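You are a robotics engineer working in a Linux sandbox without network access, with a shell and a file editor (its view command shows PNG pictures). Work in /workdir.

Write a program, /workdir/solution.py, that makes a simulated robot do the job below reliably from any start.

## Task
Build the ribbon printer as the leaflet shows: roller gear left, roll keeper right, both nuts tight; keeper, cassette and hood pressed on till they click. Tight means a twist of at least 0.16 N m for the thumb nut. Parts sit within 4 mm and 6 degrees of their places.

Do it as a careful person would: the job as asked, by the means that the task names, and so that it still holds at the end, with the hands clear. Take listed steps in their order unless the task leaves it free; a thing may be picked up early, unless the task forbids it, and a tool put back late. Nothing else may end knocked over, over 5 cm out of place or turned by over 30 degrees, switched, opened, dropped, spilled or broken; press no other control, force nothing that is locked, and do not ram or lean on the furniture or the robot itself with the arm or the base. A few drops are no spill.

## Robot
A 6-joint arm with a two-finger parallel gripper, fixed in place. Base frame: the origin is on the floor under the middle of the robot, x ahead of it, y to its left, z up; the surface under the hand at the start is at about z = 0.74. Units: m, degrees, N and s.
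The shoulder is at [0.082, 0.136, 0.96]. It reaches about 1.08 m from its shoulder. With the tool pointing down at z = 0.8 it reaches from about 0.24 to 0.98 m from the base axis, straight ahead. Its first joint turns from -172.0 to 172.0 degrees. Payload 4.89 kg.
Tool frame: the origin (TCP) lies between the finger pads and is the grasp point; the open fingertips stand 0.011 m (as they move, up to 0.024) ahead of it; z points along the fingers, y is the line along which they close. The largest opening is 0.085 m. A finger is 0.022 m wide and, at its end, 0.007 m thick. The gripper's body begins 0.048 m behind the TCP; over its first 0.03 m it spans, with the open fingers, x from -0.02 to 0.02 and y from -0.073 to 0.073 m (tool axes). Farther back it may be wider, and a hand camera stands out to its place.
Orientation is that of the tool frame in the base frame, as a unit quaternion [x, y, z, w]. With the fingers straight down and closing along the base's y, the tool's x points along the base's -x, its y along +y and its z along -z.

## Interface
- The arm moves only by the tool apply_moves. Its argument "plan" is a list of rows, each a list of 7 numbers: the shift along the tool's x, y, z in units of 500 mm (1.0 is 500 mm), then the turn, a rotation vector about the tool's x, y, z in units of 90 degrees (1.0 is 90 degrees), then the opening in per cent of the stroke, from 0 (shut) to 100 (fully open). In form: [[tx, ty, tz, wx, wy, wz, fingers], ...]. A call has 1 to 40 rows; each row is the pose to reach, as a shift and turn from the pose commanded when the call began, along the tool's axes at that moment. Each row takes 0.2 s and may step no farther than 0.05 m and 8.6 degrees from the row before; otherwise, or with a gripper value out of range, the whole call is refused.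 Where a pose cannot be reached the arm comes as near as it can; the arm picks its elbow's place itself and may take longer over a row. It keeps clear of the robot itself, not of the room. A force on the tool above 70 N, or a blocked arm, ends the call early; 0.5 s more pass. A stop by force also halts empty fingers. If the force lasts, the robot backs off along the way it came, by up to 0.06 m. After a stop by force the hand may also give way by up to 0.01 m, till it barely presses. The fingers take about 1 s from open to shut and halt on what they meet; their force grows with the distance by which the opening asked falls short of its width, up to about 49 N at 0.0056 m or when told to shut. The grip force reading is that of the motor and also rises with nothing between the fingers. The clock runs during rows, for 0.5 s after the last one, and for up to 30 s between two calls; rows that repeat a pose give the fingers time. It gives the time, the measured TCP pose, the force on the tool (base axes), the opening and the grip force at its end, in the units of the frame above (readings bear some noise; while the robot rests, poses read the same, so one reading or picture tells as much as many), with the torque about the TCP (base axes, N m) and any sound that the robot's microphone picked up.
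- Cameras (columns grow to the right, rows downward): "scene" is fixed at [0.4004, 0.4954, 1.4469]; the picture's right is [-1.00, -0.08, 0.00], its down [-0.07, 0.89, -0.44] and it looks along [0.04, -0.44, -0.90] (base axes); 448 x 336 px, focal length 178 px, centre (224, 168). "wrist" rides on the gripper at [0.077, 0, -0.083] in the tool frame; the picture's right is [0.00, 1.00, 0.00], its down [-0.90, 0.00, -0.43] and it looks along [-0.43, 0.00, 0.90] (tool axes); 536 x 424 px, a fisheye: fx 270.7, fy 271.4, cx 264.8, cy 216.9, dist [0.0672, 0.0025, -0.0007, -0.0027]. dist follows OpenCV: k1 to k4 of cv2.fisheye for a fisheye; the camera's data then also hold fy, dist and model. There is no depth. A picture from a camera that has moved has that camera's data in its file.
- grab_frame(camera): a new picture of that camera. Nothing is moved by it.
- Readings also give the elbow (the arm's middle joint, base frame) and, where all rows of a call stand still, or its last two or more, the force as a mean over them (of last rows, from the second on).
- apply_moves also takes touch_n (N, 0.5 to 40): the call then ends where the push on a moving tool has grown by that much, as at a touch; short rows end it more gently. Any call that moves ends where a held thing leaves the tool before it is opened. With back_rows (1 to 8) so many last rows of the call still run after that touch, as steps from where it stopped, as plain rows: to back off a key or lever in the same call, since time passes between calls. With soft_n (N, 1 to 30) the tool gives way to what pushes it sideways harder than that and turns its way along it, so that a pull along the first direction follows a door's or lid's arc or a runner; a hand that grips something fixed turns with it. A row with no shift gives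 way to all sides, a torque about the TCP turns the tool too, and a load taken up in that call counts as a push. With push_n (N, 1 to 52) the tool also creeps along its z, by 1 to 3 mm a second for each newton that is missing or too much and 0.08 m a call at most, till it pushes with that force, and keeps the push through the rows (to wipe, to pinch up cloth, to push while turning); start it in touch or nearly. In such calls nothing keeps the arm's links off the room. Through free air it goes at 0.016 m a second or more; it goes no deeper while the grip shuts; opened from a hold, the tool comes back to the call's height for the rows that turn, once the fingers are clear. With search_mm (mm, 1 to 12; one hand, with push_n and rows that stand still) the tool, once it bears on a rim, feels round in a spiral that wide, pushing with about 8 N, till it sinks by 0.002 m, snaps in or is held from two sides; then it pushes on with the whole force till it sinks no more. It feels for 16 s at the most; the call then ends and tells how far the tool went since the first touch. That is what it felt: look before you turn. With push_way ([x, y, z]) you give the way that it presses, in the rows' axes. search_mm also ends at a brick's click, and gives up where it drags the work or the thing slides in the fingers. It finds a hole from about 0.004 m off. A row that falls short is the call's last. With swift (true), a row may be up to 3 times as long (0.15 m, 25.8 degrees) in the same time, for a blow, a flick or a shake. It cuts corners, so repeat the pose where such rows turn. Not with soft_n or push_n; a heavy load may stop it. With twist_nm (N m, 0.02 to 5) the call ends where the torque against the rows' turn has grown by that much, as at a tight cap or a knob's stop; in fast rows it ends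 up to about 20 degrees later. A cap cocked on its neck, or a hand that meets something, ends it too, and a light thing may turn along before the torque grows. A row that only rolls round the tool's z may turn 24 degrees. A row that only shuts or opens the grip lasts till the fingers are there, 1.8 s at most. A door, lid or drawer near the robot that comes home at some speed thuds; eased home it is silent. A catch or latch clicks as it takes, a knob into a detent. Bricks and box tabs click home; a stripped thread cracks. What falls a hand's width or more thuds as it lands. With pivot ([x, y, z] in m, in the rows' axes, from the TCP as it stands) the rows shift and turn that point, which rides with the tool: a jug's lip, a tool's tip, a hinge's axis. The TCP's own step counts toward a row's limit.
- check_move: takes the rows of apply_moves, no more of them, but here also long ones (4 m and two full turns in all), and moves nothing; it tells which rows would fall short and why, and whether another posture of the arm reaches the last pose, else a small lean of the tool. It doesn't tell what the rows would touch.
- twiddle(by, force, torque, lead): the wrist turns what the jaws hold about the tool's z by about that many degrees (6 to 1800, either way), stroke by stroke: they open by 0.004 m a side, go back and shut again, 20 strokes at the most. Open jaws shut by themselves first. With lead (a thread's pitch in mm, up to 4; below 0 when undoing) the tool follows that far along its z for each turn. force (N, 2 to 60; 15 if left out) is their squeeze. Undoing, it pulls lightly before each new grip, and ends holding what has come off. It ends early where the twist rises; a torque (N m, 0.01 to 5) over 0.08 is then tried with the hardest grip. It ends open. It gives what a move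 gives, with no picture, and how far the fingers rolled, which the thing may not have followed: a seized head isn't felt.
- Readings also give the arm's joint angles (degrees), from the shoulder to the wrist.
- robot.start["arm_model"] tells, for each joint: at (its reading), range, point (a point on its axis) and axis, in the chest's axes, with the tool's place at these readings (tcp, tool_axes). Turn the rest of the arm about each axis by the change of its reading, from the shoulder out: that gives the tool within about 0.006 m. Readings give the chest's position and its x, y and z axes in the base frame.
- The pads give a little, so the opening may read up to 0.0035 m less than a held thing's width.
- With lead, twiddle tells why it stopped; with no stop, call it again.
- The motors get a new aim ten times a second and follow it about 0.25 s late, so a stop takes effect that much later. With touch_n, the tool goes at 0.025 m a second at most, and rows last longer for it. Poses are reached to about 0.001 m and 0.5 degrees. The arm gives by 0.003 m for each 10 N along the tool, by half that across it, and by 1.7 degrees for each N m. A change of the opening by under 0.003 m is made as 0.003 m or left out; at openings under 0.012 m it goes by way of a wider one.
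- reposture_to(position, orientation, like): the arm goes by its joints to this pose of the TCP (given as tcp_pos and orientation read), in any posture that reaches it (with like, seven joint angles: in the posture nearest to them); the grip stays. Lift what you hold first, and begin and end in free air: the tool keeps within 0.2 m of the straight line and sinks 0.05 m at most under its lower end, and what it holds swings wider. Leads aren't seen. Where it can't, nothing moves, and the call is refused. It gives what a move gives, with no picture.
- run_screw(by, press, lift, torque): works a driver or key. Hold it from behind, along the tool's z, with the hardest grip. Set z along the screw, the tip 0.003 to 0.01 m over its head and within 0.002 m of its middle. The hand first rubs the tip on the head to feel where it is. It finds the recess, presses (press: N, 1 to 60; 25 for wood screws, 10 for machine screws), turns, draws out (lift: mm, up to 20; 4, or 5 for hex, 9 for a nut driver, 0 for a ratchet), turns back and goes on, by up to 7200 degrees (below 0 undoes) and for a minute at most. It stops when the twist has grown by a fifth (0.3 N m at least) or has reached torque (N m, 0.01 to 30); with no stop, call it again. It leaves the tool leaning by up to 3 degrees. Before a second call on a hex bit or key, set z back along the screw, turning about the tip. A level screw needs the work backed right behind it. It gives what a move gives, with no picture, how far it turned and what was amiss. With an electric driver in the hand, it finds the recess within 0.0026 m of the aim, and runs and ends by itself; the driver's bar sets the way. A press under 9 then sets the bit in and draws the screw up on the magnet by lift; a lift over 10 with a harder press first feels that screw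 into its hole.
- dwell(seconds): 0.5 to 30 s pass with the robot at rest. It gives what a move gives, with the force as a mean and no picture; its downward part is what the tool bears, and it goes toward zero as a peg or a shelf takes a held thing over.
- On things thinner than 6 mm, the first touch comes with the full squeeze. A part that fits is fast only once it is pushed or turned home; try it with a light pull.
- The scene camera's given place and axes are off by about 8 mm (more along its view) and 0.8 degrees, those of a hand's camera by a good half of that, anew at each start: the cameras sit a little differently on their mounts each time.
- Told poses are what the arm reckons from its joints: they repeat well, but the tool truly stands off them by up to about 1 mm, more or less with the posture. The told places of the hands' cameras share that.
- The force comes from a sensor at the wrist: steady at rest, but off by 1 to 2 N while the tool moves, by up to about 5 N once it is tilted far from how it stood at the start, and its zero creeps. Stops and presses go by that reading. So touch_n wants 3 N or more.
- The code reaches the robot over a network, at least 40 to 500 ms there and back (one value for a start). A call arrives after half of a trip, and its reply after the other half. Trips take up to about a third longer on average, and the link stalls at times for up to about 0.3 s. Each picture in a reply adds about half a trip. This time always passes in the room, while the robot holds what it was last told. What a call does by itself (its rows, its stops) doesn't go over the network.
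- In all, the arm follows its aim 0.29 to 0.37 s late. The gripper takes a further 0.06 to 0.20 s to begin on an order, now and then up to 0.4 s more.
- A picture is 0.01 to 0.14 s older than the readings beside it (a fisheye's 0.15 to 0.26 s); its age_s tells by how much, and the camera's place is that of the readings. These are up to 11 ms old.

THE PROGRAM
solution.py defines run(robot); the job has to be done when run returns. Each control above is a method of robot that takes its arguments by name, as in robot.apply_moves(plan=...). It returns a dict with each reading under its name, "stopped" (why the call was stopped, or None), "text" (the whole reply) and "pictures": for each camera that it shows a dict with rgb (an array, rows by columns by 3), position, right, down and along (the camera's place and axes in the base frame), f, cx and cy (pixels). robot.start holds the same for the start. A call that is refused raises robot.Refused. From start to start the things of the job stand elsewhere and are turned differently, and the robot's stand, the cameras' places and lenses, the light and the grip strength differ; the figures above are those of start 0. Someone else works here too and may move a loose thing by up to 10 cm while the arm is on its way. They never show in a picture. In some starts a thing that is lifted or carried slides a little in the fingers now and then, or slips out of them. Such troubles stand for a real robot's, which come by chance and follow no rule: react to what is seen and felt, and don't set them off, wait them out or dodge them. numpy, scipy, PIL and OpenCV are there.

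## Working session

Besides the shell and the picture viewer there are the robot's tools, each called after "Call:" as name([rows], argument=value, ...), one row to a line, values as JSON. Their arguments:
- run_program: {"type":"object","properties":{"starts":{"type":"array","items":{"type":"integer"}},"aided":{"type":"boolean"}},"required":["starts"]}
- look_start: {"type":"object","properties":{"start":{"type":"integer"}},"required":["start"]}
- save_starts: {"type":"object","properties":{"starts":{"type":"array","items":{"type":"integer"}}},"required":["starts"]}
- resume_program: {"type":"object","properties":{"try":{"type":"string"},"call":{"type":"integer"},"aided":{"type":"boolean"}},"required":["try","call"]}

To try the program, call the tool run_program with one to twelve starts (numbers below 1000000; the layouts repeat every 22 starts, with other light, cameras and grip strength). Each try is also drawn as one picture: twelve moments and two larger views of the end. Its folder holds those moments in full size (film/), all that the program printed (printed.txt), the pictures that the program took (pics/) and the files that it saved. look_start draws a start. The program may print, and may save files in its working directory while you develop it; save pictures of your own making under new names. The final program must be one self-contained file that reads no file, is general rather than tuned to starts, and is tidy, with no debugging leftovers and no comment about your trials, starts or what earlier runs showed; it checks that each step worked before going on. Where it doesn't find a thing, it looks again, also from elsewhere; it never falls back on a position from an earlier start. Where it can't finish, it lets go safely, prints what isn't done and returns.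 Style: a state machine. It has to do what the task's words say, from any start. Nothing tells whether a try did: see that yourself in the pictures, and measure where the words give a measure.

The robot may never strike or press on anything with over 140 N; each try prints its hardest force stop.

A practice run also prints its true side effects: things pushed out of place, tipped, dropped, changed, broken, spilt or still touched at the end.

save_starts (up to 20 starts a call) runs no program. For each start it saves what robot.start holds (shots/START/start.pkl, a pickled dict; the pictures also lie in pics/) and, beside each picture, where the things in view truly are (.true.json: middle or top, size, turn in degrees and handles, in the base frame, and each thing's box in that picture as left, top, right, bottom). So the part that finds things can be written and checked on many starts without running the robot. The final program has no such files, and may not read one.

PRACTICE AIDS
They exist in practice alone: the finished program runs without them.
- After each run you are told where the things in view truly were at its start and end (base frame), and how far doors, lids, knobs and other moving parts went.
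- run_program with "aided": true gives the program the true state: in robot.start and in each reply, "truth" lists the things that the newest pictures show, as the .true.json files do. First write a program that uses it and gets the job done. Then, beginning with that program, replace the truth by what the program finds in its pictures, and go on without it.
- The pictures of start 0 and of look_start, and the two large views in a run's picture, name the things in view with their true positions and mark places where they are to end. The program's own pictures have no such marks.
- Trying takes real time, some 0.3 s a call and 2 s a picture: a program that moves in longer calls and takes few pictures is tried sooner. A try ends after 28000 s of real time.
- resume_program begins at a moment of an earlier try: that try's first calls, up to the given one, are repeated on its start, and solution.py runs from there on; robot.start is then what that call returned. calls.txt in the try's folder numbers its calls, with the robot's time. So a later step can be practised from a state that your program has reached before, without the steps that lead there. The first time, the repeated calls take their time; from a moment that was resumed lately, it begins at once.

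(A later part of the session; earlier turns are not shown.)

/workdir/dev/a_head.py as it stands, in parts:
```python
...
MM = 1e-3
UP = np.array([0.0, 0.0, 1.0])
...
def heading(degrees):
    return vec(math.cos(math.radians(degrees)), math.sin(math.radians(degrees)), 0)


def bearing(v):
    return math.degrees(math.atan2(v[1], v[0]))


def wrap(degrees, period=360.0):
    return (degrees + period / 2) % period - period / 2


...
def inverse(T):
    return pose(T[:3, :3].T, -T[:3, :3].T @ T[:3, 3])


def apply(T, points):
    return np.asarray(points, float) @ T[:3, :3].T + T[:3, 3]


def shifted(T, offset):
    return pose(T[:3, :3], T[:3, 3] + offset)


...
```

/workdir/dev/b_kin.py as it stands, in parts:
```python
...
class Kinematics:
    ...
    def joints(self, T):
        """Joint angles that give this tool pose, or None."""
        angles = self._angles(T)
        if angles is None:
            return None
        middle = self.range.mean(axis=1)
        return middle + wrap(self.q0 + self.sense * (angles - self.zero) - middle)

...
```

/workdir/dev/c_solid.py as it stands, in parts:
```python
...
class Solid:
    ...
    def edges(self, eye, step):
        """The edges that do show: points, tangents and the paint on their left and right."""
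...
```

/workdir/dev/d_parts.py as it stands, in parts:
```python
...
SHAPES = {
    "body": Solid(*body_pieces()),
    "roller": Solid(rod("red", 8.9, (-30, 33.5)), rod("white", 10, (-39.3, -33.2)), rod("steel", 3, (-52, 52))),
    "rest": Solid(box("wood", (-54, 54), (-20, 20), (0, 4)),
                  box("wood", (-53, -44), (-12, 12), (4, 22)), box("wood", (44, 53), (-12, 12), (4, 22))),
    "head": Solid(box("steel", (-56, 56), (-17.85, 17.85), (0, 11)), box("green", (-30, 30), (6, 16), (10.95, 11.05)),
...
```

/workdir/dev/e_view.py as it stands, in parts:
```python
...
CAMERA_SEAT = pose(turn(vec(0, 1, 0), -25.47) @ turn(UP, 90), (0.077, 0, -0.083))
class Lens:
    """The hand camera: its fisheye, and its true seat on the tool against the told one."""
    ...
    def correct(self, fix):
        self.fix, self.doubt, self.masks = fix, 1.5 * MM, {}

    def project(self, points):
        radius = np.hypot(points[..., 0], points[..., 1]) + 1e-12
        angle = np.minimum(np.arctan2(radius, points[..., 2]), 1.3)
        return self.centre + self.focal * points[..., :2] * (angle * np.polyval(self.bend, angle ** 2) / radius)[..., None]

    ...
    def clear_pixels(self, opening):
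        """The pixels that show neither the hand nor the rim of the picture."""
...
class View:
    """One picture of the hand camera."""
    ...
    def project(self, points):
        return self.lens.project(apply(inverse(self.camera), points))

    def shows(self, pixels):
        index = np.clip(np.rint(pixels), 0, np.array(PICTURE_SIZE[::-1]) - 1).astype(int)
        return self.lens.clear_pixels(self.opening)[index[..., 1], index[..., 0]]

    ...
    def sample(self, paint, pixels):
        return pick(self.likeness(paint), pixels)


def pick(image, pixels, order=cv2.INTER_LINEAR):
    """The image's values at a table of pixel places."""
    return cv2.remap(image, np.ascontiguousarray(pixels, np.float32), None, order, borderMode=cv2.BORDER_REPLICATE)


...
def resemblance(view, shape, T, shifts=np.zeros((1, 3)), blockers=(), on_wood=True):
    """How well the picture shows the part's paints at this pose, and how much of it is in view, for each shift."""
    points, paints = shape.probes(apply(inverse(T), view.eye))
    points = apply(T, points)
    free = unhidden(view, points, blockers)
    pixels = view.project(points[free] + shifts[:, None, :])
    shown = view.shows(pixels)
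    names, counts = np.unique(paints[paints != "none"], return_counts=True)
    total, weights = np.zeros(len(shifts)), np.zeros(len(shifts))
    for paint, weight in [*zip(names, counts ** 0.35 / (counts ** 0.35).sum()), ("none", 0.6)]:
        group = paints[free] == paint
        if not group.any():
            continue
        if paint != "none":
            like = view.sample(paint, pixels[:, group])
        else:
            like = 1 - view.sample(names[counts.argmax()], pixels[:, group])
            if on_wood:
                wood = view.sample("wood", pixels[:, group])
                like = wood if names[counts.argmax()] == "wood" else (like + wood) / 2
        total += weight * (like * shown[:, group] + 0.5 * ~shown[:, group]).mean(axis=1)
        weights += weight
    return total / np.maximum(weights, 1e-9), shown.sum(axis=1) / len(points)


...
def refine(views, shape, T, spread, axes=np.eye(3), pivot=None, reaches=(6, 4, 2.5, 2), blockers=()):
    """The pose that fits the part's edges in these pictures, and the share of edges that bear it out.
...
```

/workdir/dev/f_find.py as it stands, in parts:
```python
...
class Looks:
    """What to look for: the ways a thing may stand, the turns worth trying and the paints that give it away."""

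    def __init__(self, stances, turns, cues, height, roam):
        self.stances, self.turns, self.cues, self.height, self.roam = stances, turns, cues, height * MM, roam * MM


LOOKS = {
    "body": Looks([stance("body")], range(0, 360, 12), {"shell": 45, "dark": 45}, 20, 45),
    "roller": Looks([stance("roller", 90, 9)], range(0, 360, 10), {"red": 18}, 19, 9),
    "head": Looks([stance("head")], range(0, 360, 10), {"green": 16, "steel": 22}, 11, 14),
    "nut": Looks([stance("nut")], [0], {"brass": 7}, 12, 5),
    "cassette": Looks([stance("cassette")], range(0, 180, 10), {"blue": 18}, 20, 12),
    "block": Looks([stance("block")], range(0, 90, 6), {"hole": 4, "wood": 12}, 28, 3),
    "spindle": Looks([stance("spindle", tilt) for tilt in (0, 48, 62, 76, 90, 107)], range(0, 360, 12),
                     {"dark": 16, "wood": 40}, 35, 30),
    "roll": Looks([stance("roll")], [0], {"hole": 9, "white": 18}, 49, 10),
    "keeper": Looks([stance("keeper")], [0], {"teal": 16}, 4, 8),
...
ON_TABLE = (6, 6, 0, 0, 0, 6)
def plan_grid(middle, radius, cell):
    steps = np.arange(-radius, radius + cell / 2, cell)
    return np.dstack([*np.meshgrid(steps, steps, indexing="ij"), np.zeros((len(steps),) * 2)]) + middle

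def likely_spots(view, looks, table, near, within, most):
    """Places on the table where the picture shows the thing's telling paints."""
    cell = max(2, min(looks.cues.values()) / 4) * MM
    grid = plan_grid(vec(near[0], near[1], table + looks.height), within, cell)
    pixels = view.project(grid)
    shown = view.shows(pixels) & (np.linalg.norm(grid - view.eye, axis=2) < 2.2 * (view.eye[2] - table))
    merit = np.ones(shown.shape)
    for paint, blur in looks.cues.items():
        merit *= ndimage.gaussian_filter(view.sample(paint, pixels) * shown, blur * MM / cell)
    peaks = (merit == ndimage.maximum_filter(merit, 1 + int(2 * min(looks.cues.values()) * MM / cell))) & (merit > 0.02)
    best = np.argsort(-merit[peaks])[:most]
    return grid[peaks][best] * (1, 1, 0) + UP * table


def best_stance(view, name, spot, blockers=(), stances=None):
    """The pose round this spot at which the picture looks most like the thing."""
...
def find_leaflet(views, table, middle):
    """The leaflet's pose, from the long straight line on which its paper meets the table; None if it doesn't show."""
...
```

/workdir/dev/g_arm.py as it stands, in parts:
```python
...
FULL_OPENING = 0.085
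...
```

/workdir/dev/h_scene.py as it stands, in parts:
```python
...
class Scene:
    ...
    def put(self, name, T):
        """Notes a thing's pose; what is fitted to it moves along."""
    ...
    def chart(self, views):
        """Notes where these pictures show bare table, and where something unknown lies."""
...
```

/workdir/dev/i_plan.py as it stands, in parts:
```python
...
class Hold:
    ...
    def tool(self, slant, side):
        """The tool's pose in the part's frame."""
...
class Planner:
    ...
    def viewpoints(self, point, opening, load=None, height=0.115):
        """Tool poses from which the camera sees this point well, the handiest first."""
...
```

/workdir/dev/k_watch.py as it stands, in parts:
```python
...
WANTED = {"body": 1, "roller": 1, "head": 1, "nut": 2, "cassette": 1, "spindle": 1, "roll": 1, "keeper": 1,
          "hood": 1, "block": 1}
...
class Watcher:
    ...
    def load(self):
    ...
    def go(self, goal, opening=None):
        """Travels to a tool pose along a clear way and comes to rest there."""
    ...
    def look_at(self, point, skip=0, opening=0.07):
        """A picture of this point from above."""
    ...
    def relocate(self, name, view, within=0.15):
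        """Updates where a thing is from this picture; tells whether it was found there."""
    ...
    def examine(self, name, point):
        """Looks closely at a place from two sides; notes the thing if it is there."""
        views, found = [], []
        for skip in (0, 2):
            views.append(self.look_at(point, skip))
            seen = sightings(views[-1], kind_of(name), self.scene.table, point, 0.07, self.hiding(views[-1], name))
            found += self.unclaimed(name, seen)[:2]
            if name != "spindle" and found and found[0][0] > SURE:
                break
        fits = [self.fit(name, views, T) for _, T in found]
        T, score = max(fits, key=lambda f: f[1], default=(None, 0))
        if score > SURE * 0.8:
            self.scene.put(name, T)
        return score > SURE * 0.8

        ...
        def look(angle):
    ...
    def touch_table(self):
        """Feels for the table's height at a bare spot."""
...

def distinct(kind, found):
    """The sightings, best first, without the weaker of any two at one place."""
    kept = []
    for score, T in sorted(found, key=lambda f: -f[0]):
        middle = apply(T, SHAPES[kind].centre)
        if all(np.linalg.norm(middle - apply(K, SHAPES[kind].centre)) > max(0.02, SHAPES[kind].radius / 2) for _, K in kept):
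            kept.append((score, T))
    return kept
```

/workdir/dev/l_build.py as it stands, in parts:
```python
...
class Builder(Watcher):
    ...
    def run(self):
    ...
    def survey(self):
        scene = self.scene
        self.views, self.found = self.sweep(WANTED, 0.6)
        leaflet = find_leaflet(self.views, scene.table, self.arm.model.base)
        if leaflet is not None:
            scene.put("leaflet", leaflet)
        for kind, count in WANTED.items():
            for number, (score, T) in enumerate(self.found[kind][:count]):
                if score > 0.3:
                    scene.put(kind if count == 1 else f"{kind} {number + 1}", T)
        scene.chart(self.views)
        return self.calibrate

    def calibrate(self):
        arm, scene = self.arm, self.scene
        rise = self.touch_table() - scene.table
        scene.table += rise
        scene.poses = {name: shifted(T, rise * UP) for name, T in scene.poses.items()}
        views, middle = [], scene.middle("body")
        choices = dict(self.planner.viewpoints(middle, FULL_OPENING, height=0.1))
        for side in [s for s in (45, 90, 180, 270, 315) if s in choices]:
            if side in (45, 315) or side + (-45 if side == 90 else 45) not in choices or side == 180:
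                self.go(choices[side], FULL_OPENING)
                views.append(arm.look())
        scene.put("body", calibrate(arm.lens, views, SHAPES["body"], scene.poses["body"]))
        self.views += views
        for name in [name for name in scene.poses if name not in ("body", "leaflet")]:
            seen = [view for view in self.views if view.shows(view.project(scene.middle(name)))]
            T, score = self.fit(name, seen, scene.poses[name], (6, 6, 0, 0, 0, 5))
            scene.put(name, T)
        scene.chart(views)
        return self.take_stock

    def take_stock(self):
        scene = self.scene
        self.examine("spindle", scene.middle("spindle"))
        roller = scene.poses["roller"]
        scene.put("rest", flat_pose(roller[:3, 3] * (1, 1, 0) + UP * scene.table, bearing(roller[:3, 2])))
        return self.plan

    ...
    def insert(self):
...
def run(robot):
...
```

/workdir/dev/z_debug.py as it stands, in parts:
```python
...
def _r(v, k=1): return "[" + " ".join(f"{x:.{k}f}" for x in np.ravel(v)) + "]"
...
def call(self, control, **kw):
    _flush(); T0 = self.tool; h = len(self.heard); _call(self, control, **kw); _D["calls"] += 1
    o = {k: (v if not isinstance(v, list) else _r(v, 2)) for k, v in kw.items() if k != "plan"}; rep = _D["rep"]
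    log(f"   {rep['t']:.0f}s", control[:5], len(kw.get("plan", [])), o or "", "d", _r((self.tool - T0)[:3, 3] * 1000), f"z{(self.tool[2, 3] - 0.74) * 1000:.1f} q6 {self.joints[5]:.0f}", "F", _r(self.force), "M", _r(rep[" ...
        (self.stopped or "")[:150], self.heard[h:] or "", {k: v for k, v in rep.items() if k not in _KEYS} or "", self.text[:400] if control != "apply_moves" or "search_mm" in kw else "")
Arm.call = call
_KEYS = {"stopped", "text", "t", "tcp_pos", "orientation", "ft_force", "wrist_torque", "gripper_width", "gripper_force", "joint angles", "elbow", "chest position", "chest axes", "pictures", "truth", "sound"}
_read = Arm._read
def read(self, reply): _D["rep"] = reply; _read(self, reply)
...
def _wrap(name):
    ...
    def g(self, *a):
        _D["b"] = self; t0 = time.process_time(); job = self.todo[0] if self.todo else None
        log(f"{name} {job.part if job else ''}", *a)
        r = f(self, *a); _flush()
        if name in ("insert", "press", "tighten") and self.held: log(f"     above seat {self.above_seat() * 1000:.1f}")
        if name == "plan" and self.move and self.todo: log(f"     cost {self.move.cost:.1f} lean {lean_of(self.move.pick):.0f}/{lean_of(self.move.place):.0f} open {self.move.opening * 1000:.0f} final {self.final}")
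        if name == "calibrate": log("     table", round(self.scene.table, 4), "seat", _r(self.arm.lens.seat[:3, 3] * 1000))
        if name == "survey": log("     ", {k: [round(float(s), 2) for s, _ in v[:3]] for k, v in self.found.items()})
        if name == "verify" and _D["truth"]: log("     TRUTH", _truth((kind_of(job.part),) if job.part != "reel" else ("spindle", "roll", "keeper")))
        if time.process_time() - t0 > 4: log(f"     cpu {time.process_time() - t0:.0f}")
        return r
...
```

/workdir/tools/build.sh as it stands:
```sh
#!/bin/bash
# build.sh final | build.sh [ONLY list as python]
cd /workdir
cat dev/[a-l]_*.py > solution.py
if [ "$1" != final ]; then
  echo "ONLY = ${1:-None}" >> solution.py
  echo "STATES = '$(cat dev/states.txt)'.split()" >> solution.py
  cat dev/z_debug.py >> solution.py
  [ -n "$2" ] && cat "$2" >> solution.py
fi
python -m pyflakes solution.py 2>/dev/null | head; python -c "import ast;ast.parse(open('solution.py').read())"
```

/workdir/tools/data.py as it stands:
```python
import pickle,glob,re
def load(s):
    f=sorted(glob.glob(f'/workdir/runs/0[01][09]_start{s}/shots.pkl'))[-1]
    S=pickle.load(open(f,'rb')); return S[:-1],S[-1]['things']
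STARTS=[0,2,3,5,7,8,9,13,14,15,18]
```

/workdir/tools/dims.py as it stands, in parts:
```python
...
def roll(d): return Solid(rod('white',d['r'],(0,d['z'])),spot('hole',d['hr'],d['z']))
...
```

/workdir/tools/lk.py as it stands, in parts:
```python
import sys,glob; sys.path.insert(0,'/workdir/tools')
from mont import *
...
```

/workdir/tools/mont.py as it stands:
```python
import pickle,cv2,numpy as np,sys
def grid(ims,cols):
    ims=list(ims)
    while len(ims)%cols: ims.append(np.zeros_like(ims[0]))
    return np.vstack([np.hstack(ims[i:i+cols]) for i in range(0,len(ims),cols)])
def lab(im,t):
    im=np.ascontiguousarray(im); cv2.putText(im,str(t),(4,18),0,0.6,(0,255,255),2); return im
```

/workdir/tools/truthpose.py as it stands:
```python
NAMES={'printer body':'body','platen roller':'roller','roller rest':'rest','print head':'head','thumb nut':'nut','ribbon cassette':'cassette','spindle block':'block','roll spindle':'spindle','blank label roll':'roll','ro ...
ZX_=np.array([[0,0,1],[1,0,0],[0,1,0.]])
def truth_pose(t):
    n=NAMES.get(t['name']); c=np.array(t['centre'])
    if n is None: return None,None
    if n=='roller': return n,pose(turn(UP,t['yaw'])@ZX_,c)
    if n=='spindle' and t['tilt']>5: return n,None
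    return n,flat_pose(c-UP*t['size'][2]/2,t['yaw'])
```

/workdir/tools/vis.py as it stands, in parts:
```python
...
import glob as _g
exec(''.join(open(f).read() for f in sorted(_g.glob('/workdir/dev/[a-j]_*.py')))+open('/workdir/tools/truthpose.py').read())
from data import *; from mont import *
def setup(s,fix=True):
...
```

View /workdir/start0/pics/000_scene.png

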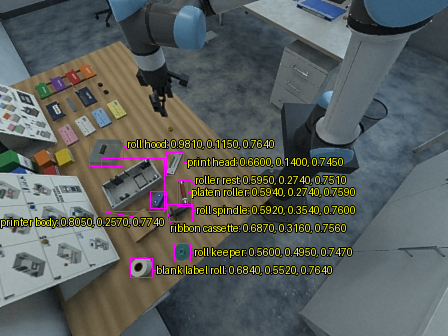

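```bash
cd /workdir; cat > tools/run.py <<'EOF'
# exec(open('tools/run.py').read()); v,d=lk('011_start9',3)
import sys,time,pickle,re; sys.path.insert(0,'/workdir/tools')
import glob as _g
exec(''.join(open(f).read() for f in sorted(_g.glob('/workdir/dev/[a-l]_*.py')))+open('/workdir/tools/truthpose.py').read())
from mont import *
np.set_printoptions(suppress=True,linewidth=200,precision=3)
_L={}
def rundir(r): return sorted(_g.glob(f'/workdir/runs/{r}*'))[-1]
def lk(r,n,fix='own',lens=None):
    d=pickle.load(open(f'{rundir(r)}/looks/{n:03d}.pkl','rb')); p=dict(d['pic']); p['rgb']=cv2.imdecode(p['rgb'],1)
    if lens is None:
        lens=Lens(p); F=d['fix'] if isinstance(fix,str) else fix
        if F is not None and not np.allclose(F,np.eye(4)): lens.correct(F)
    return View(lens,p,d['w']),d
def draw(v,items,k=2,mask=False,crop=None):
    im=np.clip(255*(np.maximum(v.rgb,0)/255.)**0.8,0,255).astype(np.uint8)[...,::-1].copy()
    if mask: im[~v.lens.clear_pixels(v.opening),0]=160
    im=cv2.resize(im,None,fx=k,fy=k,interpolation=cv2.INTER_CUBIC)
    for sh,T,*c in items:
        eye=apply(inverse(T),v.eye); P=sh.edges(eye,max(1*MM,min(sh.radius/8,np.linalg.norm(eye)/70)))[0]
        for u in (v.project(apply(T,P))+0.5)*k-0.5: cv2.circle(im,(int(u[0]*16),int(u[1]*16)),10,c[0] if c else (0,0,255),-1,cv2.LINE_AA,4)
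    if crop: im=im[crop[2]*k:crop[3]*k,crop[0]*k:crop[1]*k]
    return im
def truths(d):
    out={}
    for t in d['truth']:
        n,T=truth_pose(t)
        if n and T is not None: out.setdefault(n,[]).append(T)
    return out
EOF
cat > /tmp/t1.py <<'EOF'
exec(open('/workdir/tools/run.py').read())
ims=[]
for n in (2,3,4,8):
    v,d=lk('011',n); tr=truths(d)
    if 'block' not in tr: print(n,'no block'); continue
    B=tr['block'][0]; print(n,B[:3,3], bearing(B[:3,0]))
    sp=likely_spots(v,LOOKS['block'],0.74,v.eye,0.55,6); print(np.round((sp-B[:3,3])[:,:2]*1000))
    for s in sp[:6]:
        if np.linalg.norm(s-B[:3,3])<0.03:
            sc,T=best_stance(v,'block',s); T2,sup=refine([v],SHAPES['block'],T,ON_TABLE); print(' stance',sc,sup,resemblance(v,SHAPES['block'],T2),(T2-B)[:3,3]*1000,wrap(bearing(T2[:3,0])-bearing(B[:3,0]),90))
    T2,sup=refine([v],SHAPES['block'],B,ON_TABLE); print(' from truth',sup,resemblance(v,SHAPES['block'],T2),(T2-B)[:3,3]*1000)
    u=v.project(apply(B,(0,0,0.028))).astype(int); print(' tone',v.tones[u[1],u[0]])
    ims.append(cv2.resize(draw(v,[(SHAPES['block'],T2)],k=3,crop=(max(0,u[0]-70),u[0]+70,max(0,u[1]-70),u[1]+70)),(420,420)))
cv2.imwrite('/workdir/out/a.png',grid(ims,4))
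EOF
python /tmp/t1.py
```

```text
2 [ 0.81 -0.12  0.74] -89.99999999990999
[[  15.   55.]
 [ -35.   53.]
 [ 215.  133.]
 [ 261.  143.]
 [ -43.  -29.]
 [-101.  -29.]]
 from truth 0.7144264618513565 (array([0.739]), array([0.753])) [7.873 1.234 0.   ]
 tone [-0.039  0.043 -0.061]
3 [ 0.81 -0.12  0.74] -89.99999999990999
[[ -47.  -27.]
 [ -47.   -3.]
 [ -47.   21.]
 [ -47.   39.]
 [ -37. -111.]
 [   5. -115.]]
 from truth 0.9428845643997192 (array([0.769]), array([0.764])) [6.232 4.727 0.   ]
 tone [-0.058  0.046 -0.042]
4 no block
8 [ 0.81 -0.12  0.74] -89.99999999990999
[[   4.    9.]
 [ -44.  -49.]
 [ -86.    3.]
 [ -48.  -25.]
 [  -2.  -49.]
 [   4. -109.]]
 stance 0.8198081659787617 0.17438654952367585 (array([0.807]), array([0.921])) [3.448 8.903 0.   ] 31.85859506646142
 from truth 0.31214095527070684 (array([0.796]), array([0.91])) [1.916 7.334 0.   ]
 tone [-0.118  0.046 -0.042]
```

View /workdir/out/a.png

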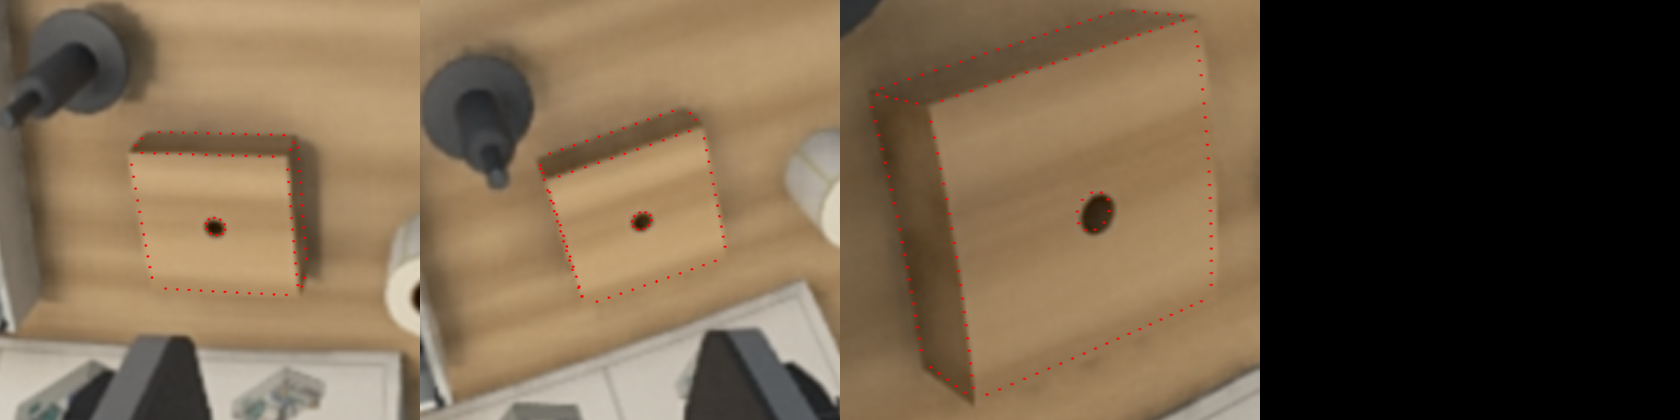

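```bash
cd /workdir; python - <<'EOF'
import re
p='dev/f_find.py'; s=open(p).read()
s=s.replace('''    """What to look for: the ways a thing may stand, the turns worth trying and the paints that give it away."""

    def __init__(self, stances, turns, cues, height, roam):
        self.stances, self.turns, self.cues, self.height, self.roam = stances, turns, cues, height * MM, roam * MM
''','''    """What to look for: the ways a thing may stand, the turns worth trying and the paints that give it away.

    Cues are paints with the size (mm) of their patches; the ring is a paint that lies all round, at that radius."""

    def __init__(self, stances, turns, cues, height, roam, ring=None):
        self.stances, self.turns, self.cues, self.ring = stances, turns, cues, ring
        self.height, self.roam = height * MM, roam * MM
''')
s=s.replace('''{"hole": 4, "wood": 12}, 28, 3),''','''{"hole": 3}, 28, 3, ("wood", 15)),''')
s=s.replace('''{"hole": 9, "white": 18}, 49, 10),''','''{"hole": 9}, 49, 10, ("white", 20)),''')
s=s.replace('''    peaks = (merit == ndimage.maximum_filter(merit, 1 + int(2 * min(looks.cues.values()) * MM / cell))) & (merit > 0.02)
''','''    if looks.ring:
        paint, radius = looks.ring
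        around = cv2.blur(view.sample(paint, pixels), (2, 2))
        merit *= np.mean([np.roll(around, np.rint(heading(a)[:2] * radius * MM / cell).astype(int), (0, 1))
                          for a in range(0, 360, 30)], axis=0) ** 6
    size = 1 + int(2 * max(8, min(looks.cues.values())) * MM / cell)
    peaks = (merit == ndimage.maximum_filter(merit, size)) & (merit > max(0.01, 0.15 * merit.max()))
''')
open(p,'w').write(s)
EOF
cat > /tmp/t2.py <<'EOF'
exec(open('/workdir/tools/vis.py').read())
for s in STARTS:
    S,th,lens,V=setup(s); tr={}
    for t in th:
        n,T=truth_pose(t)
        if n: tr.setdefault(n,[]).append(np.array(t['centre']))
    out=[]
    for kind in LOOKS:
        ranks=[]
        for v in V:
            if v.eye[2]<1.05: continue
            for c in tr.get(kind,[]):
                if not v.shows(v.project(c)) or np.linalg.norm((c-v.eye)[:2])>0.5: continue
                sp=likely_spots(v,LOOKS[kind],0.74,v.eye,0.55,8)
                d=np.linalg.norm((sp-c)[:,:2],axis=1) if len(sp) else np.array([9])
                ok=np.where(d<max(0.012,LOOKS[kind].roam*1.4))[0]
                ranks.append(str(ok[0]) if len(ok) else '-')
        out.append(f"{kind[:4]} {''.join(ranks)}")
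    print(s,' '.join(out))
EOF
python /tmp/t2.py
```

```text
0 body 111 roll 000 head 000 nut 0201 cass 000 bloc 000 spin 000 roll 0 keep 000 hood 0
2 body 411 roll 000 head  nut 013 cass 000 bloc 000 spin 000 roll 00 keep 000 hood 00
3 body 0012 roll 0000 head 000 nut 0132210 cass 00 bloc -00 spin 000 roll - keep 000 hood 001
5 body 311 roll 000 head 000 nut 0-10 cass  bloc 000 spin 02 roll -00 keep 000 hood 0
7 body 311 roll 0000 head 000 nut 0110 cass 0 bloc 0000 spin 000 roll -000 keep 000 hood 0
8 body 4243 roll 0000 head 0 nut 0210 cass 0 bloc 001- spin 123 roll 000 keep 0000 hood 00
9 body 110 roll 000 head 070- nut 0-01-01 cass 000 bloc 3-- spin 000 roll 00 keep 000 hood 0
13 body -12 roll 000 head 000 nut 1223 cass 0 bloc 000 spin 001 roll 000 keep 000 hood 00
14 body 111 roll 0000 head 0 nut 10010 cass 0000 bloc 1320 spin 000 roll 00 keep 0000 hood 0
15 body 401 roll 000 head 000 nut 10120 cass  bloc 100 spin 00 roll 000 keep 000 hood 000
18 body 302 roll 000 head 000 nut 1221 cass 0 bloc --- spin 000 roll -00 keep 000 hood 3
```

```bash
cd /workdir; cat > /tmp/t3.py <<'EOF'
exec(open('/workdir/tools/vis.py').read())
ims=[]
for s,kind in ((9,'block'),(3,'block'),(8,'block'),(3,'roll'),(5,'roll'),(14,'block')):
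    S,th,lens,V=setup(s)
    T=[truth_pose(t)[1] for t in th if truth_pose(t)[0]==kind][0]; c=apply(T,(0,0,SHAPES[kind].high[2]))
    for v in V:
        if v.eye[2]<1.05 or not v.shows(v.project(c)) or np.linalg.norm((c-v.eye)[:2])>0.5: continue
        u=v.project(c); ring=v.project(c+np.array([heading(a)*LOOKS[kind].ring[1]*MM for a in range(0,360,30)]))
        print(s,kind,np.round(v.tones[int(u[1]+.5),int(u[0]+.5)],2),np.round(v.sample('hole',u[None,None]),2),np.round(v.sample(LOOKS[kind].ring[0],ring[None]).mean(),2),np.round(pick(v.tones,ring[None])[0].mean(0),2))
        u=u.astype(int); ims.append(cv2.resize(draw(v,[],k=2,crop=(max(0,u[0]-45),u[0]+45,max(0,u[1]-45),u[1]+45)),(180,180)))
cv2.imwrite('/workdir/out/a.png',grid(ims,9))
EOF
python /tmp/t3.py
```

```text
9 block [-2.13  0.37 -0.37] [[0.96]] 0.87 [-0.    0.04 -0.05]
9 block [-1.27  0.17 -0.37] [[0.8]] 0.85 [-0.    0.04 -0.06]
9 block [-0.65  0.09 -0.16] [[0.37]] 0.86 [-0.05  0.04 -0.06]
3 block [-1.37  0.19 -0.32] [[0.97]] 0.8 [-0.09  0.04 -0.06]
3 block [-1.52  0.19 -0.4 ] [[0.98]] 0.93 [-0.01  0.03 -0.03]
3 block [-2.32  0.4  -0.34] [[0.91]] 0.95 [ 0.03  0.03 -0.04]
8 block [-0.42  0.05 -0.08] [[0.39]] 0.97 [ 0.03  0.03 -0.04]
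8 block [-0.71  0.06 -0.12] [[0.6]] 0.98 [ 0.05  0.02 -0.02]
8 block [-0.91  0.09 -0.2 ] [[0.71]] 0.94 [ 0.02  0.03 -0.04]
8 block [-0.91  0.13 -0.25] [[0.63]] 0.89 [-0.05  0.03 -0.05]
3 roll [-1.34  0.08 -0.08] [[0.95]] 0.66 [-0.13 -0.18  0.25]
5 roll [-1.32  0.07 -0.01] [[0.98]] 0.99 [ 0.42 -0.16  0.22]
5 roll [-1.96  0.15 -0.12] [[1.]] 0.99 [ 0.42 -0.16  0.21]
14 block [-0.87  0.08 -0.16] [[0.72]] 0.93 [-0.08  0.04 -0.04]
14 block [-1.33  0.12 -0.37] [[0.93]] 0.88 [-0.01  0.04 -0.05]
14 block [-1.3   0.16 -0.25] [[0.95]] 0.93 [ 0.01  0.04 -0.04]
14 block [-1.28  0.15 -0.32] [[0.92]] 0.93 [-0.    0.03 -0.05]
```

View /workdir/out/a.png

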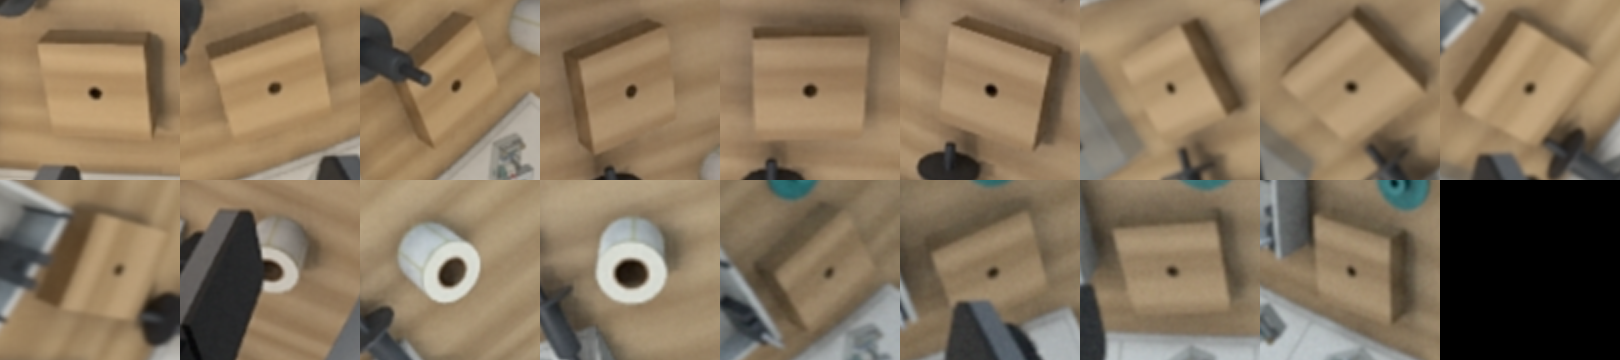

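```bash
cd /workdir; python - <<'EOF'
p='dev/f_find.py'; s=open(p).read()
s=s.replace('''        around = cv2.blur(view.sample(paint, pixels), (2, 2))
        merit *= np.mean([np.roll(around, np.rint(heading(a)[:2] * radius * MM / cell).astype(int), (0, 1))
                          for a in range(0, 360, 30)], axis=0) ** 6
''','''        maps = np.dstack([view.sample(paint, pixels), pick(view.tones, pixels)[..., 0]])
        ring = np.array([np.roll(maps, np.rint(heading(a)[:2] * radius * MM / cell).astype(int), (0, 1))
                         for a in range(0, 360, 30)])
        dip = cv2.blur(np.clip(np.sort(ring[..., 1], axis=0)[1] - maps[..., 1], 0, 1), (3, 3))
        merit *= dip * ring[..., 0].mean(axis=0) ** 3
''')
s=s.replace("the ring is a paint that lies all round, at that radius","the ring is a paint round a dark hole, with its radius")
s=s.replace("max(0.01, 0.15 * merit.max())","max(0.005, 0.1 * merit.max())")
open(p,'w').write(s)
EOF
python /tmp/t2.py | awk '{print $1,$12,$13,$16,$17}' | tr '\n' ';'; python /tmp/t2.py | grep -o 'bloc [-0-9]*' | tr '\n' ';'
```

```text
0 bloc 000 roll 0;2 000 spin 00 keep;3 bloc 000 roll -;5 000 spin -00 keep;7 bloc 0000 roll -000;8 bloc 0000 roll 000;9 bloc 000 roll 00;13 bloc 000 roll 000;14 bloc 0000 roll 00;15 000 spin 000 keep;18 bloc --- roll -00;bloc 000;bloc 000;bloc 000;bloc 000;bloc 0000;bloc 0000;bloc 000;bloc 000;bloc 0000;bloc 000;bloc ---;
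```

```bash
cd /workdir; python - <<'EOF'
p='dev/l_build.py'; s=open(p).read()
a=s.index("    def calibrate(self):"); b=s.index("    def take_stock(self):")
s=s[:a]+'''    def calibrate(self):
        arm, scene = self.arm, self.scene
        middle = scene.middle("body")
        views = sorted(self.views, key=lambda view: np.linalg.norm(view.eye - middle))[:2]
        choices = dict(self.planner.viewpoints(middle, FULL_OPENING, height=0.11))
        for sides in ((45, 90, 135), (180,), (315, 270, 225)):
            for side in [side for side in sides if side in choices][:1]:
                self.go(choices[side], FULL_OPENING)
                views.append(arm.look())
        scene.put("body", calibrate(arm.lens, views, SHAPES["body"], scene.poses["body"]))
        self.views += views[2:]
        for name in [name for name in scene.poses if name not in ("body", "leaflet")]:
            any(self.relocate(name, view, 0.03) for view in best_views(self.views, scene.middle(name))[:3])
        scene.chart(self.views)
        rise = self.touch_table() - scene.table
        scene.table += rise
        scene.poses = {name: shifted(T, rise * UP) for name, T in scene.poses.items()}
        arm.lens.correct(inverse(CAMERA_SEAT) @ shifted(arm.lens.seat, -rise * UP))
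        return self.take_stock

'''+s[b:]
open(p,'w').write(s)
p='dev/k_watch.py'; s=open(p).read()
s=s.replace('''def distinct(kind, found):''','''def best_views(views, point):
    """Those pictures that show the point, the one with the nearest and steepest look at it first."""
    shown = [view for view in views if view.shows(view.project(point + plan_grid(np.zeros(3), 0.015, 0.015))).all()]
    return sorted(shown, key=lambda view: np.linalg.norm((view.eye - point) * (2, 2, 1)))


def distinct(kind, found):''')
s=s.replace("for skip in (0, 2):\n            views.append(self.look_at(point, skip))","for skip in (0, 3):\n            views.append(self.look_at(point, skip))")
open(p,'w').write(s)
p='dev/z_debug.py'; s=open(p).read()
s=s.replace('"truth", "sound"}','"truth", "sound", "mean force", "joints allow a turn about the tool\'s z of"}')
s=s.replace("(self.stopped or \"\")[:150]","(self.stopped or \"\").split(';')[0][:110].replace('the force on the tool changed by as much as was asked','TOUCH')")
s=s.replace("{k: [round(float(s), 2) for s, _ in v[:3]] for k, v in self.found.items()}","' '.join(k + _r([s for s, _ in v[:WANTED[k] + 1]], 2) for k, v in self.found.items())")
open(p,'w').write(s)
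EOF
tools/build.sh
```

```text
(no output)
```

Call:
run_program(starts=[9], aided=true)

```text
start 9: the program ran to its end; ended at 123 s after 38 calls; force stops 0; side effects: lp spindle is still touched; picture: runs/012_start9/film.png
truly, at the start (base frame, m): printer body middle [0.771, -0.306, 0.774], turned -95.0 degrees; roll spindle middle [0.715, -0.187, 0.792], turned 8.0 degrees; blank label roll middle [0.837, 0.004, 0.764], turned -86.0 degrees; platen roller middle [0.627, -0.092, 0.759], turned -100.0 degrees; print head middle [0.549, -0.244, 0.745], turned -124.0 degrees; roll keeper middle [0.68, 0.046, 0.747], turned -13.0 degrees; ribbon cassette middle [0.587, -0.499, 0.756], turned 154.0 degrees; roll hood middle [0.825, -0.474, 0.764], turned -77.0 degrees; thumb nut middle [0.589, -0.34, 0.747], turned 176.0 degrees; thumb nut middle [0.429, -0.475, 0.747], turned 25.0 degrees; roller rest middle [0.627, -0.092, 0.751], turned -100.0 degrees
truly, at the end (base frame, m): printer body middle [0.771, -0.306, 0.774], turned -95.0 degrees; roll spindle middle [0.81, -0.12, 0.827], turned 27.0 degrees; blank label roll middle [0.837, 0.004, 0.764], turned -86.0 degrees; platen roller middle [0.627, -0.092, 0.759], turned -100.0 degrees; print head middle [0.549, -0.244, 0.745], turned -124.0 degrees; roll keeper middle [0.68, 0.046, 0.747], turned -13.0 degrees; ribbon cassette middle [0.587, -0.499, 0.756], turned 154.0 degrees; roll hood middle [0.825, -0.474, 0.764], turned -77.0 degrees; thumb nut middle [0.589, -0.34, 0.747], turned 176.0 degrees; thumb nut middle [0.429, -0.475, 0.747], turned 25.0 degrees; spindle block middle [0.81, -0.12, 0.754], turned -90.0 degrees; roller rest middle [0.627, -0.092, 0.751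], turned -100.0 degrees; leaflet middle [1.014, -0.227, 0.873], turned -88.0 degrees
the block isn't where it was
```

```bash
cd /workdir; sed -n '12,$p' runs/012_start9/log.txt | cut -c1-200; python tools/lk.py 012_start9 13,14,15,16 - 2 0.7
```

```text
      body[0.69 0.20] roller[0.68 0.13] head[0.70 0.19] nut[0.66 0.64 0.21] cassette[0.68] spindle[0.63 0.25] roll[0.70] keeper[0.78] hood[0.69 0.28] block[0.55 0.28]
     cpu 46
calibrate spindle
   64s apply 19  d [453.7 236.3 -185.7] z143.5 q6 125 F [-0.6 0.1 0.5] M [-0.02 -0.09 0.00] w85.3/0    
   look 6
   70s apply 23  d [-0.2 0.6 0.7] z144.6 q6 -10 F [-0.4 -0.1 0.1] M [0.01 -0.05 0.02] w85.3/0    
   look 7
   76s apply 23  d [-0.4 0.4 0.3] z144.9 q6 -145 F [-0.4 0.9 0.0] M [-0.12 -0.06 0.00] w85.3/0    
   look 8
     fit roller 0.74 [-5.06 -0.21 0.34][0.0 -0.5 -0.0]
     fit head 0.71 [2.83 -1.54 -0.18][0.0 0.0 -0.5]
     fit nut 1 0.13 [-3.76 7.63 -0.07][0.0 0.0 -0.0]
     fit nut 1 0.68 [-3.87 7.99 -0.05][0.0 0.0 0.0]
     fit nut 2 0.20 [-3.27 5.96 0.15][0.0 0.0 0.0]
     fit cassette 0.72 [9.95 -3.36 -0.25][0.0 0.0 -1.4]
     fit spindle 0.05 [-2.52 1.97 -0.02][0.0 0.0 0.0]
     fit roll 0.82 [-12.24 2.98 -0.11][0.0 0.0 0.0]
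     fit keeper 0.88 [-7.30 -0.58 -0.24][0.0 0.0 0.6]
     fit hood 0.29 [-1.33 4.29 -1.47][0.0 0.0 -0.0]
     fit block 0.23 [-5.02 0.16 -0.44][0.0 0.0 -0.6]
   85s apply 25  d [-147.1 11.1 -96.5] z48.6 q6 -12 F [-1.6 0.5 0.1] M [-0.06 -0.24 0.01] w0.0/35    
   look 9
   88s apply 17 {'touch_n': 4} d [0.2 0.2 -24.5] z24.1 q6 -12 F [-0.6 1.1 1.6] M [-0.20 -0.12 0.02] w0.0/34 stopped in row 11: TOUCH  {'stopped in row 11': "the force on the tool changed by as much as
   90s apply 3  d [0.4 0.1 39.6] z63.7 q6 -12 F [0.0 1.0 0.3] M [-0.13 -0.02 -0.02] w0.0/34    
     table 0.74 seat [76.7 -2.8 -76.2]
take_stock spindle
   92s apply 9  d [84.4 104.5 102.7] z166.4 q6 -11 F [-0.4 -0.2 0.3] M [0.04 -0.08 -0.01] w69.8/0    
   look 10
   98s apply 16  d [0.0 0.0 0.0] z166.3 q6 78 F [-1.4 0.5 -0.1] M [-0.07 -0.19 -0.01] w69.8/0    
   look 11
     fit spindle 0.73 [0.04 0.07 -0.18][0.0 -0.0 0.1]
     fit spindle 0.14 [2.20 -0.98 1.21][1.1 -1.2 -2.4]
     fit spindle 0.68 [-0.04 -0.20 -0.24][0.0 0.0 0.0]
plan spindle
     cost 0.1 lean 0/0 open 48 final True
reach spindle
   104s apply 14  d [-0.9 0.0 -44.5] z122.0 q6 7 F [-0.4 1.6 -0.1] M [-0.22 -0.08 0.01] w47.9/0    
   look 12
     fit spindle 0.82 [0.60 0.15 -0.18][-0.0 0.0 -0.2]
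take spindle
   105s apply 3  d [0.3 0.0 -19.9] z101.5 q6 6 F [-0.4 0.3 0.6] M [-0.04 -0.06 0.00] w47.9/0    
   108s apply 9 {'touch_n': 6} d [0.1 -0.2 -30.8] z70.7 q6 6 F [-0.9 0.6 1.2] M [-0.07 -0.14 0.02] w47.9/0    
   look 13
     fit spindle 0.72 [-0.24 -0.15 0.12][-0.0 0.0 -0.0]
   111s apply 1  d [-0.1 -0.1 0.3] z71.0 q6 7 F [0.5 0.9 1.1] M [-0.12 0.06 0.02] w24.1/42    
   112s apply 4  d [-0.1 -0.1 14.6] z85.6 q6 7 F [-1.1 0.6 -0.7] M [-0.08 -0.19 0.00] w24.1/42    
   look 14
     grasp True [-0.07 -0.19 -0.28] [0.0 -0.1 0.0]
carry spindle
   116s apply 11  d [95.0 67.3 20.6] z106.4 q6 -4 F [-0.7 0.4 -0.5] M [-0.04 -0.11 0.01] w24.1/42    
align spindle
   look 15
     grasp True [0.10 0.02 -0.01] [0.0 -0.1 0.0]
     fit block 0.38 [-0.17 -0.21 -0.29][0.0 0.0 0.1]
   119s apply 4  d [0.1 -0.2 -0.9] z105.8 q6 -4 F [-0.1 0.1 0.3] M [-0.01 -0.04 0.02] w24.1/42    
   look 16
     grasp True [0.05 0.01 -0.04] [-0.0 -0.1 -0.0]
     fit block 0.39 [-0.00 -0.08 -0.30][0.0 0.0 -0.0]
   123s apply 4  d [-0.2 -0.4 0.7] z106.0 q6 -4 F [-0.6 0.0 0.6] M [-0.01 -0.10 0.00] w24.1/41    
   look 17
     grasp True [-0.00 -0.00 -0.02] [0.0 -0.0 0.0]
     fit block 0.36 [-0.09 0.13 0.06][0.0 0.0 -0.0]
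recover spindle the block isn't where it was
END 122.7 left ['spindle', 'roller', 'head', 'nut 1', 'nut 2', 'cassette', 'roll', 'keeper', 'reel', 'hood'] body [-0 0 34] yaw 0 tilt 0; spindle [810 -120 827] yaw 27 tilt 0; roll [837 4 764] yaw -86
```

View /workdir/out/a.png

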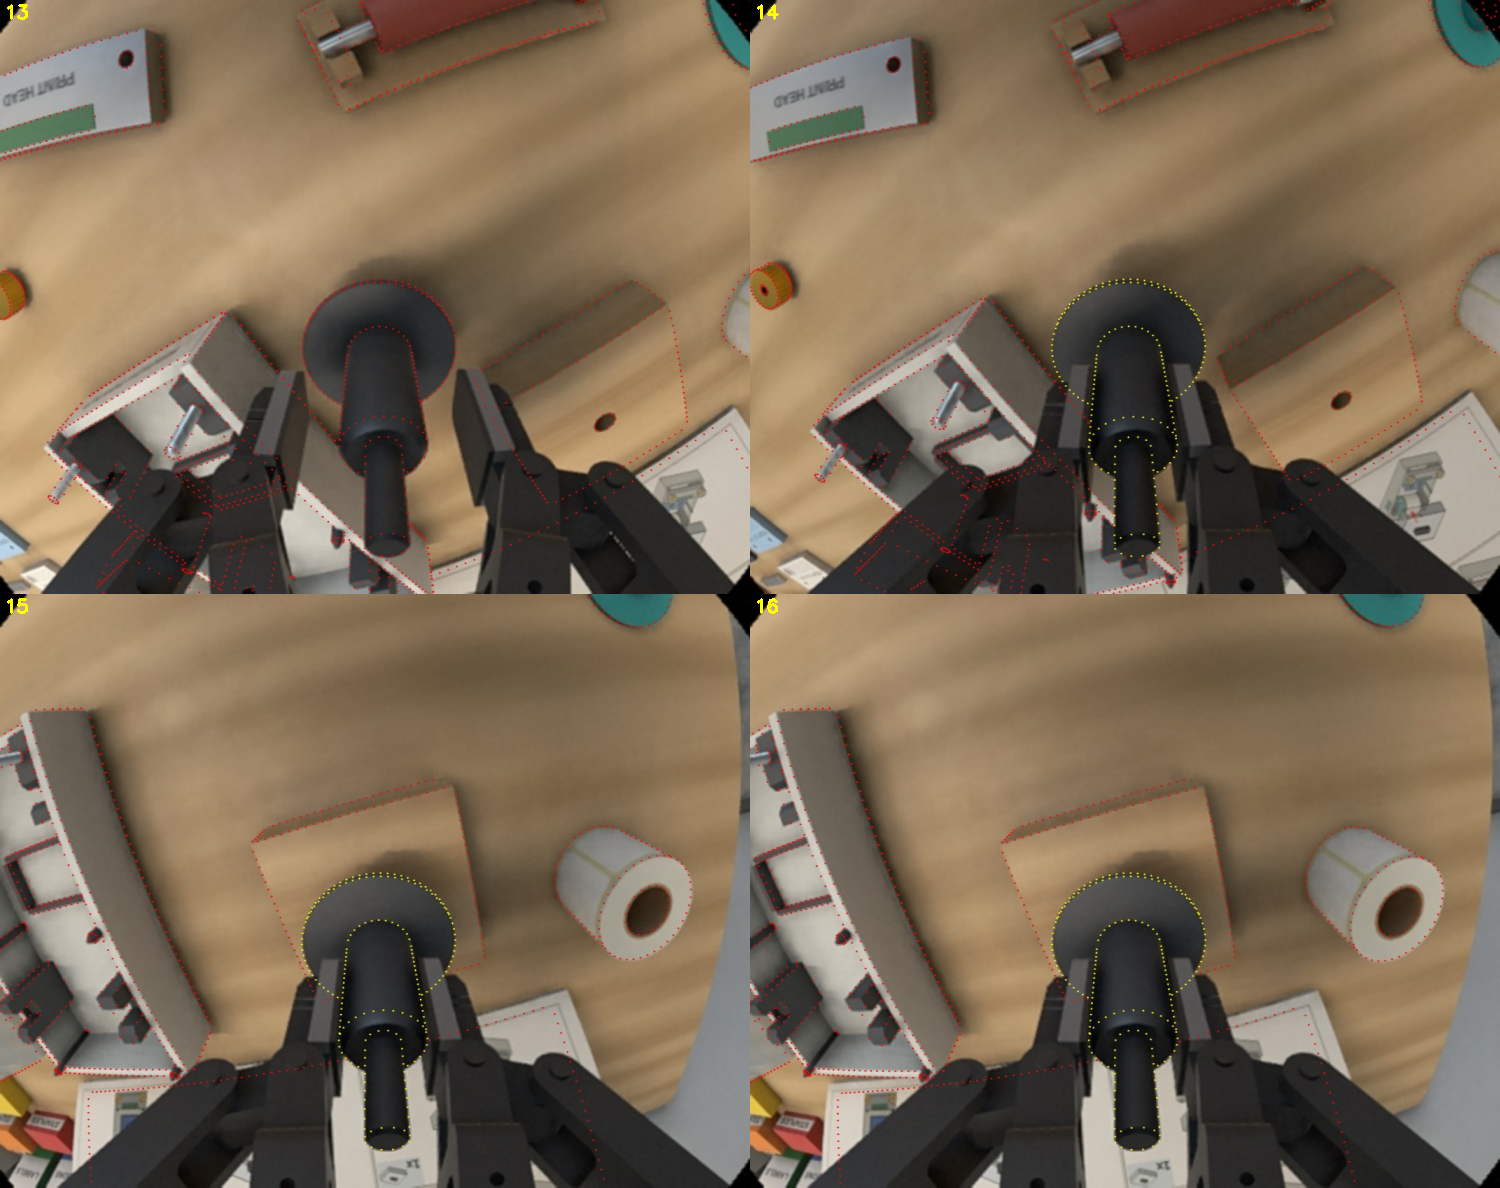

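```bash
cd /workdir; python - <<'EOF'
p='dev/e_view.py'; s=open(p).read()
s=s.replace('''        if paint != "none":
            like = view.sample(paint, pixels[:, group])
        else:
            like = 1 - view.sample(names[counts.argmax()], pixels[:, group])
            if on_wood:
                wood = view.sample("wood", pixels[:, group])
                like = wood if names[counts.argmax()] == "wood" else (like + wood) / 2
''','''        like = view.sample(names[counts.argmax()] if paint == "none" else paint, pixels[:, group])
        if paint == "none" and names[counts.argmax()] != "wood":
            like = (1 - like + view.sample("wood", pixels[:, group])) / 2 if on_wood else 1 - like
''')
open(p,'w').write(s)
p='dev/z_debug.py'; s=open(p).read()
s=s.replace("if k not in _KEYS}","if k not in _KEYS and not k.startswith('stopped')}")
s=s.replace('''f"z{(self.tool[2, 3] - 0.74) * 1000:.1f} q6 {self.joints[5]:.0f}", "F", _r(self.force), "M", _r(rep["wrist_torque"], 2), ''','''f"z{(self.tool[2, 3] - 0.74) * 1000:.1f}", *(("F", _r(self.force), "M", _r(rep["wrist_torque"], 2)) if o or self.stopped or np.linalg.norm(self.force) > 5 else ()), ''')
open(p,'w').write(s)
p='dev/l_build.py'; s=open(p).read()
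s=s.replace('''        self.views += views[2:]
''','''        self.views += views[2:]
        self.note_leaflet()
''')
s=s.replace('''        leaflet = find_leaflet(self.views, scene.table, self.arm.model.base)
        if leaflet is not None:
            scene.put("leaflet", leaflet)
''','''        self.note_leaflet()
''')
s=s.replace('''    def calibrate(self):''','''    def note_leaflet(self):
        leaflet = find_leaflet(self.views, self.scene.table, self.arm.model.base)
        if leaflet is not None:
            self.scene.put("leaflet", leaflet)

    def calibrate(self):''')
open(p,'w').write(s)
EOF
tools/build.sh
```

```text
(no output)
```

Call:
run_program(starts=[9], aided=true)

```text
start 9: the program ran to its end; ended at 711 s after 193 calls; force stops 0; side effects: none; picture: runs/013_start9/film.png
truly, at the start (base frame, m): printer body middle [0.771, -0.306, 0.774], turned -95.0 degrees; roll spindle middle [0.715, -0.187, 0.792], turned 8.0 degrees; blank label roll middle [0.837, 0.004, 0.764], turned -86.0 degrees; platen roller middle [0.627, -0.092, 0.759], turned -100.0 degrees; print head middle [0.549, -0.244, 0.745], turned -124.0 degrees; roll keeper middle [0.68, 0.046, 0.747], turned -13.0 degrees; ribbon cassette middle [0.587, -0.499, 0.756], turned 154.0 degrees; roll hood middle [0.825, -0.474, 0.764], turned -77.0 degrees; thumb nut middle [0.589, -0.34, 0.747], turned 176.0 degrees; thumb nut middle [0.429, -0.475, 0.747], turned 25.0 degrees; roller rest middle [0.627, -0.092, 0.751], turned -100.0 degrees
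truly, at the end (base frame, m): printer body middle [0.771, -0.306, 0.774], turned -95.0 degrees; roll spindle middle [0.81, -0.119, 0.796], turned 27.0 degrees; blank label roll middle [0.81, -0.119, 0.795], turned -96.0 degrees; print head middle [0.691, -0.299, 0.79], turned -95.0 degrees; roll keeper middle [0.81, -0.119, 0.828], turned -13.0 degrees; ribbon cassette middle [0.745, -0.303, 0.764], turned -95.0 degrees; roll hood middle [0.825, -0.474, 0.764], turned -77.0 degrees; thumb nut middle [0.679, -0.345, 0.803], turned 156.0 degrees; thumb nut middle [0.688, -0.251, 0.803], turned 43.0 degrees; spindle block middle [0.81, -0.12, 0.754], turned -90.0 degrees; roller rest middle [0.627, -0.093, 0.751], turned -100.0 degrees; leaflet middle [1.014, -0.227, 0.873], turned -88.0 degrees
CRASH .table, self.scene.middle(name), within,
                      self.hiding(view, name))
  File "solution.py", line 740, in sightings
    for spot in likely_spots(view, LOOKS[name], table, view.eye if near is None else near, within, 6):
                                   ~~~~~^^^^^^
KeyError: 'reel'
```

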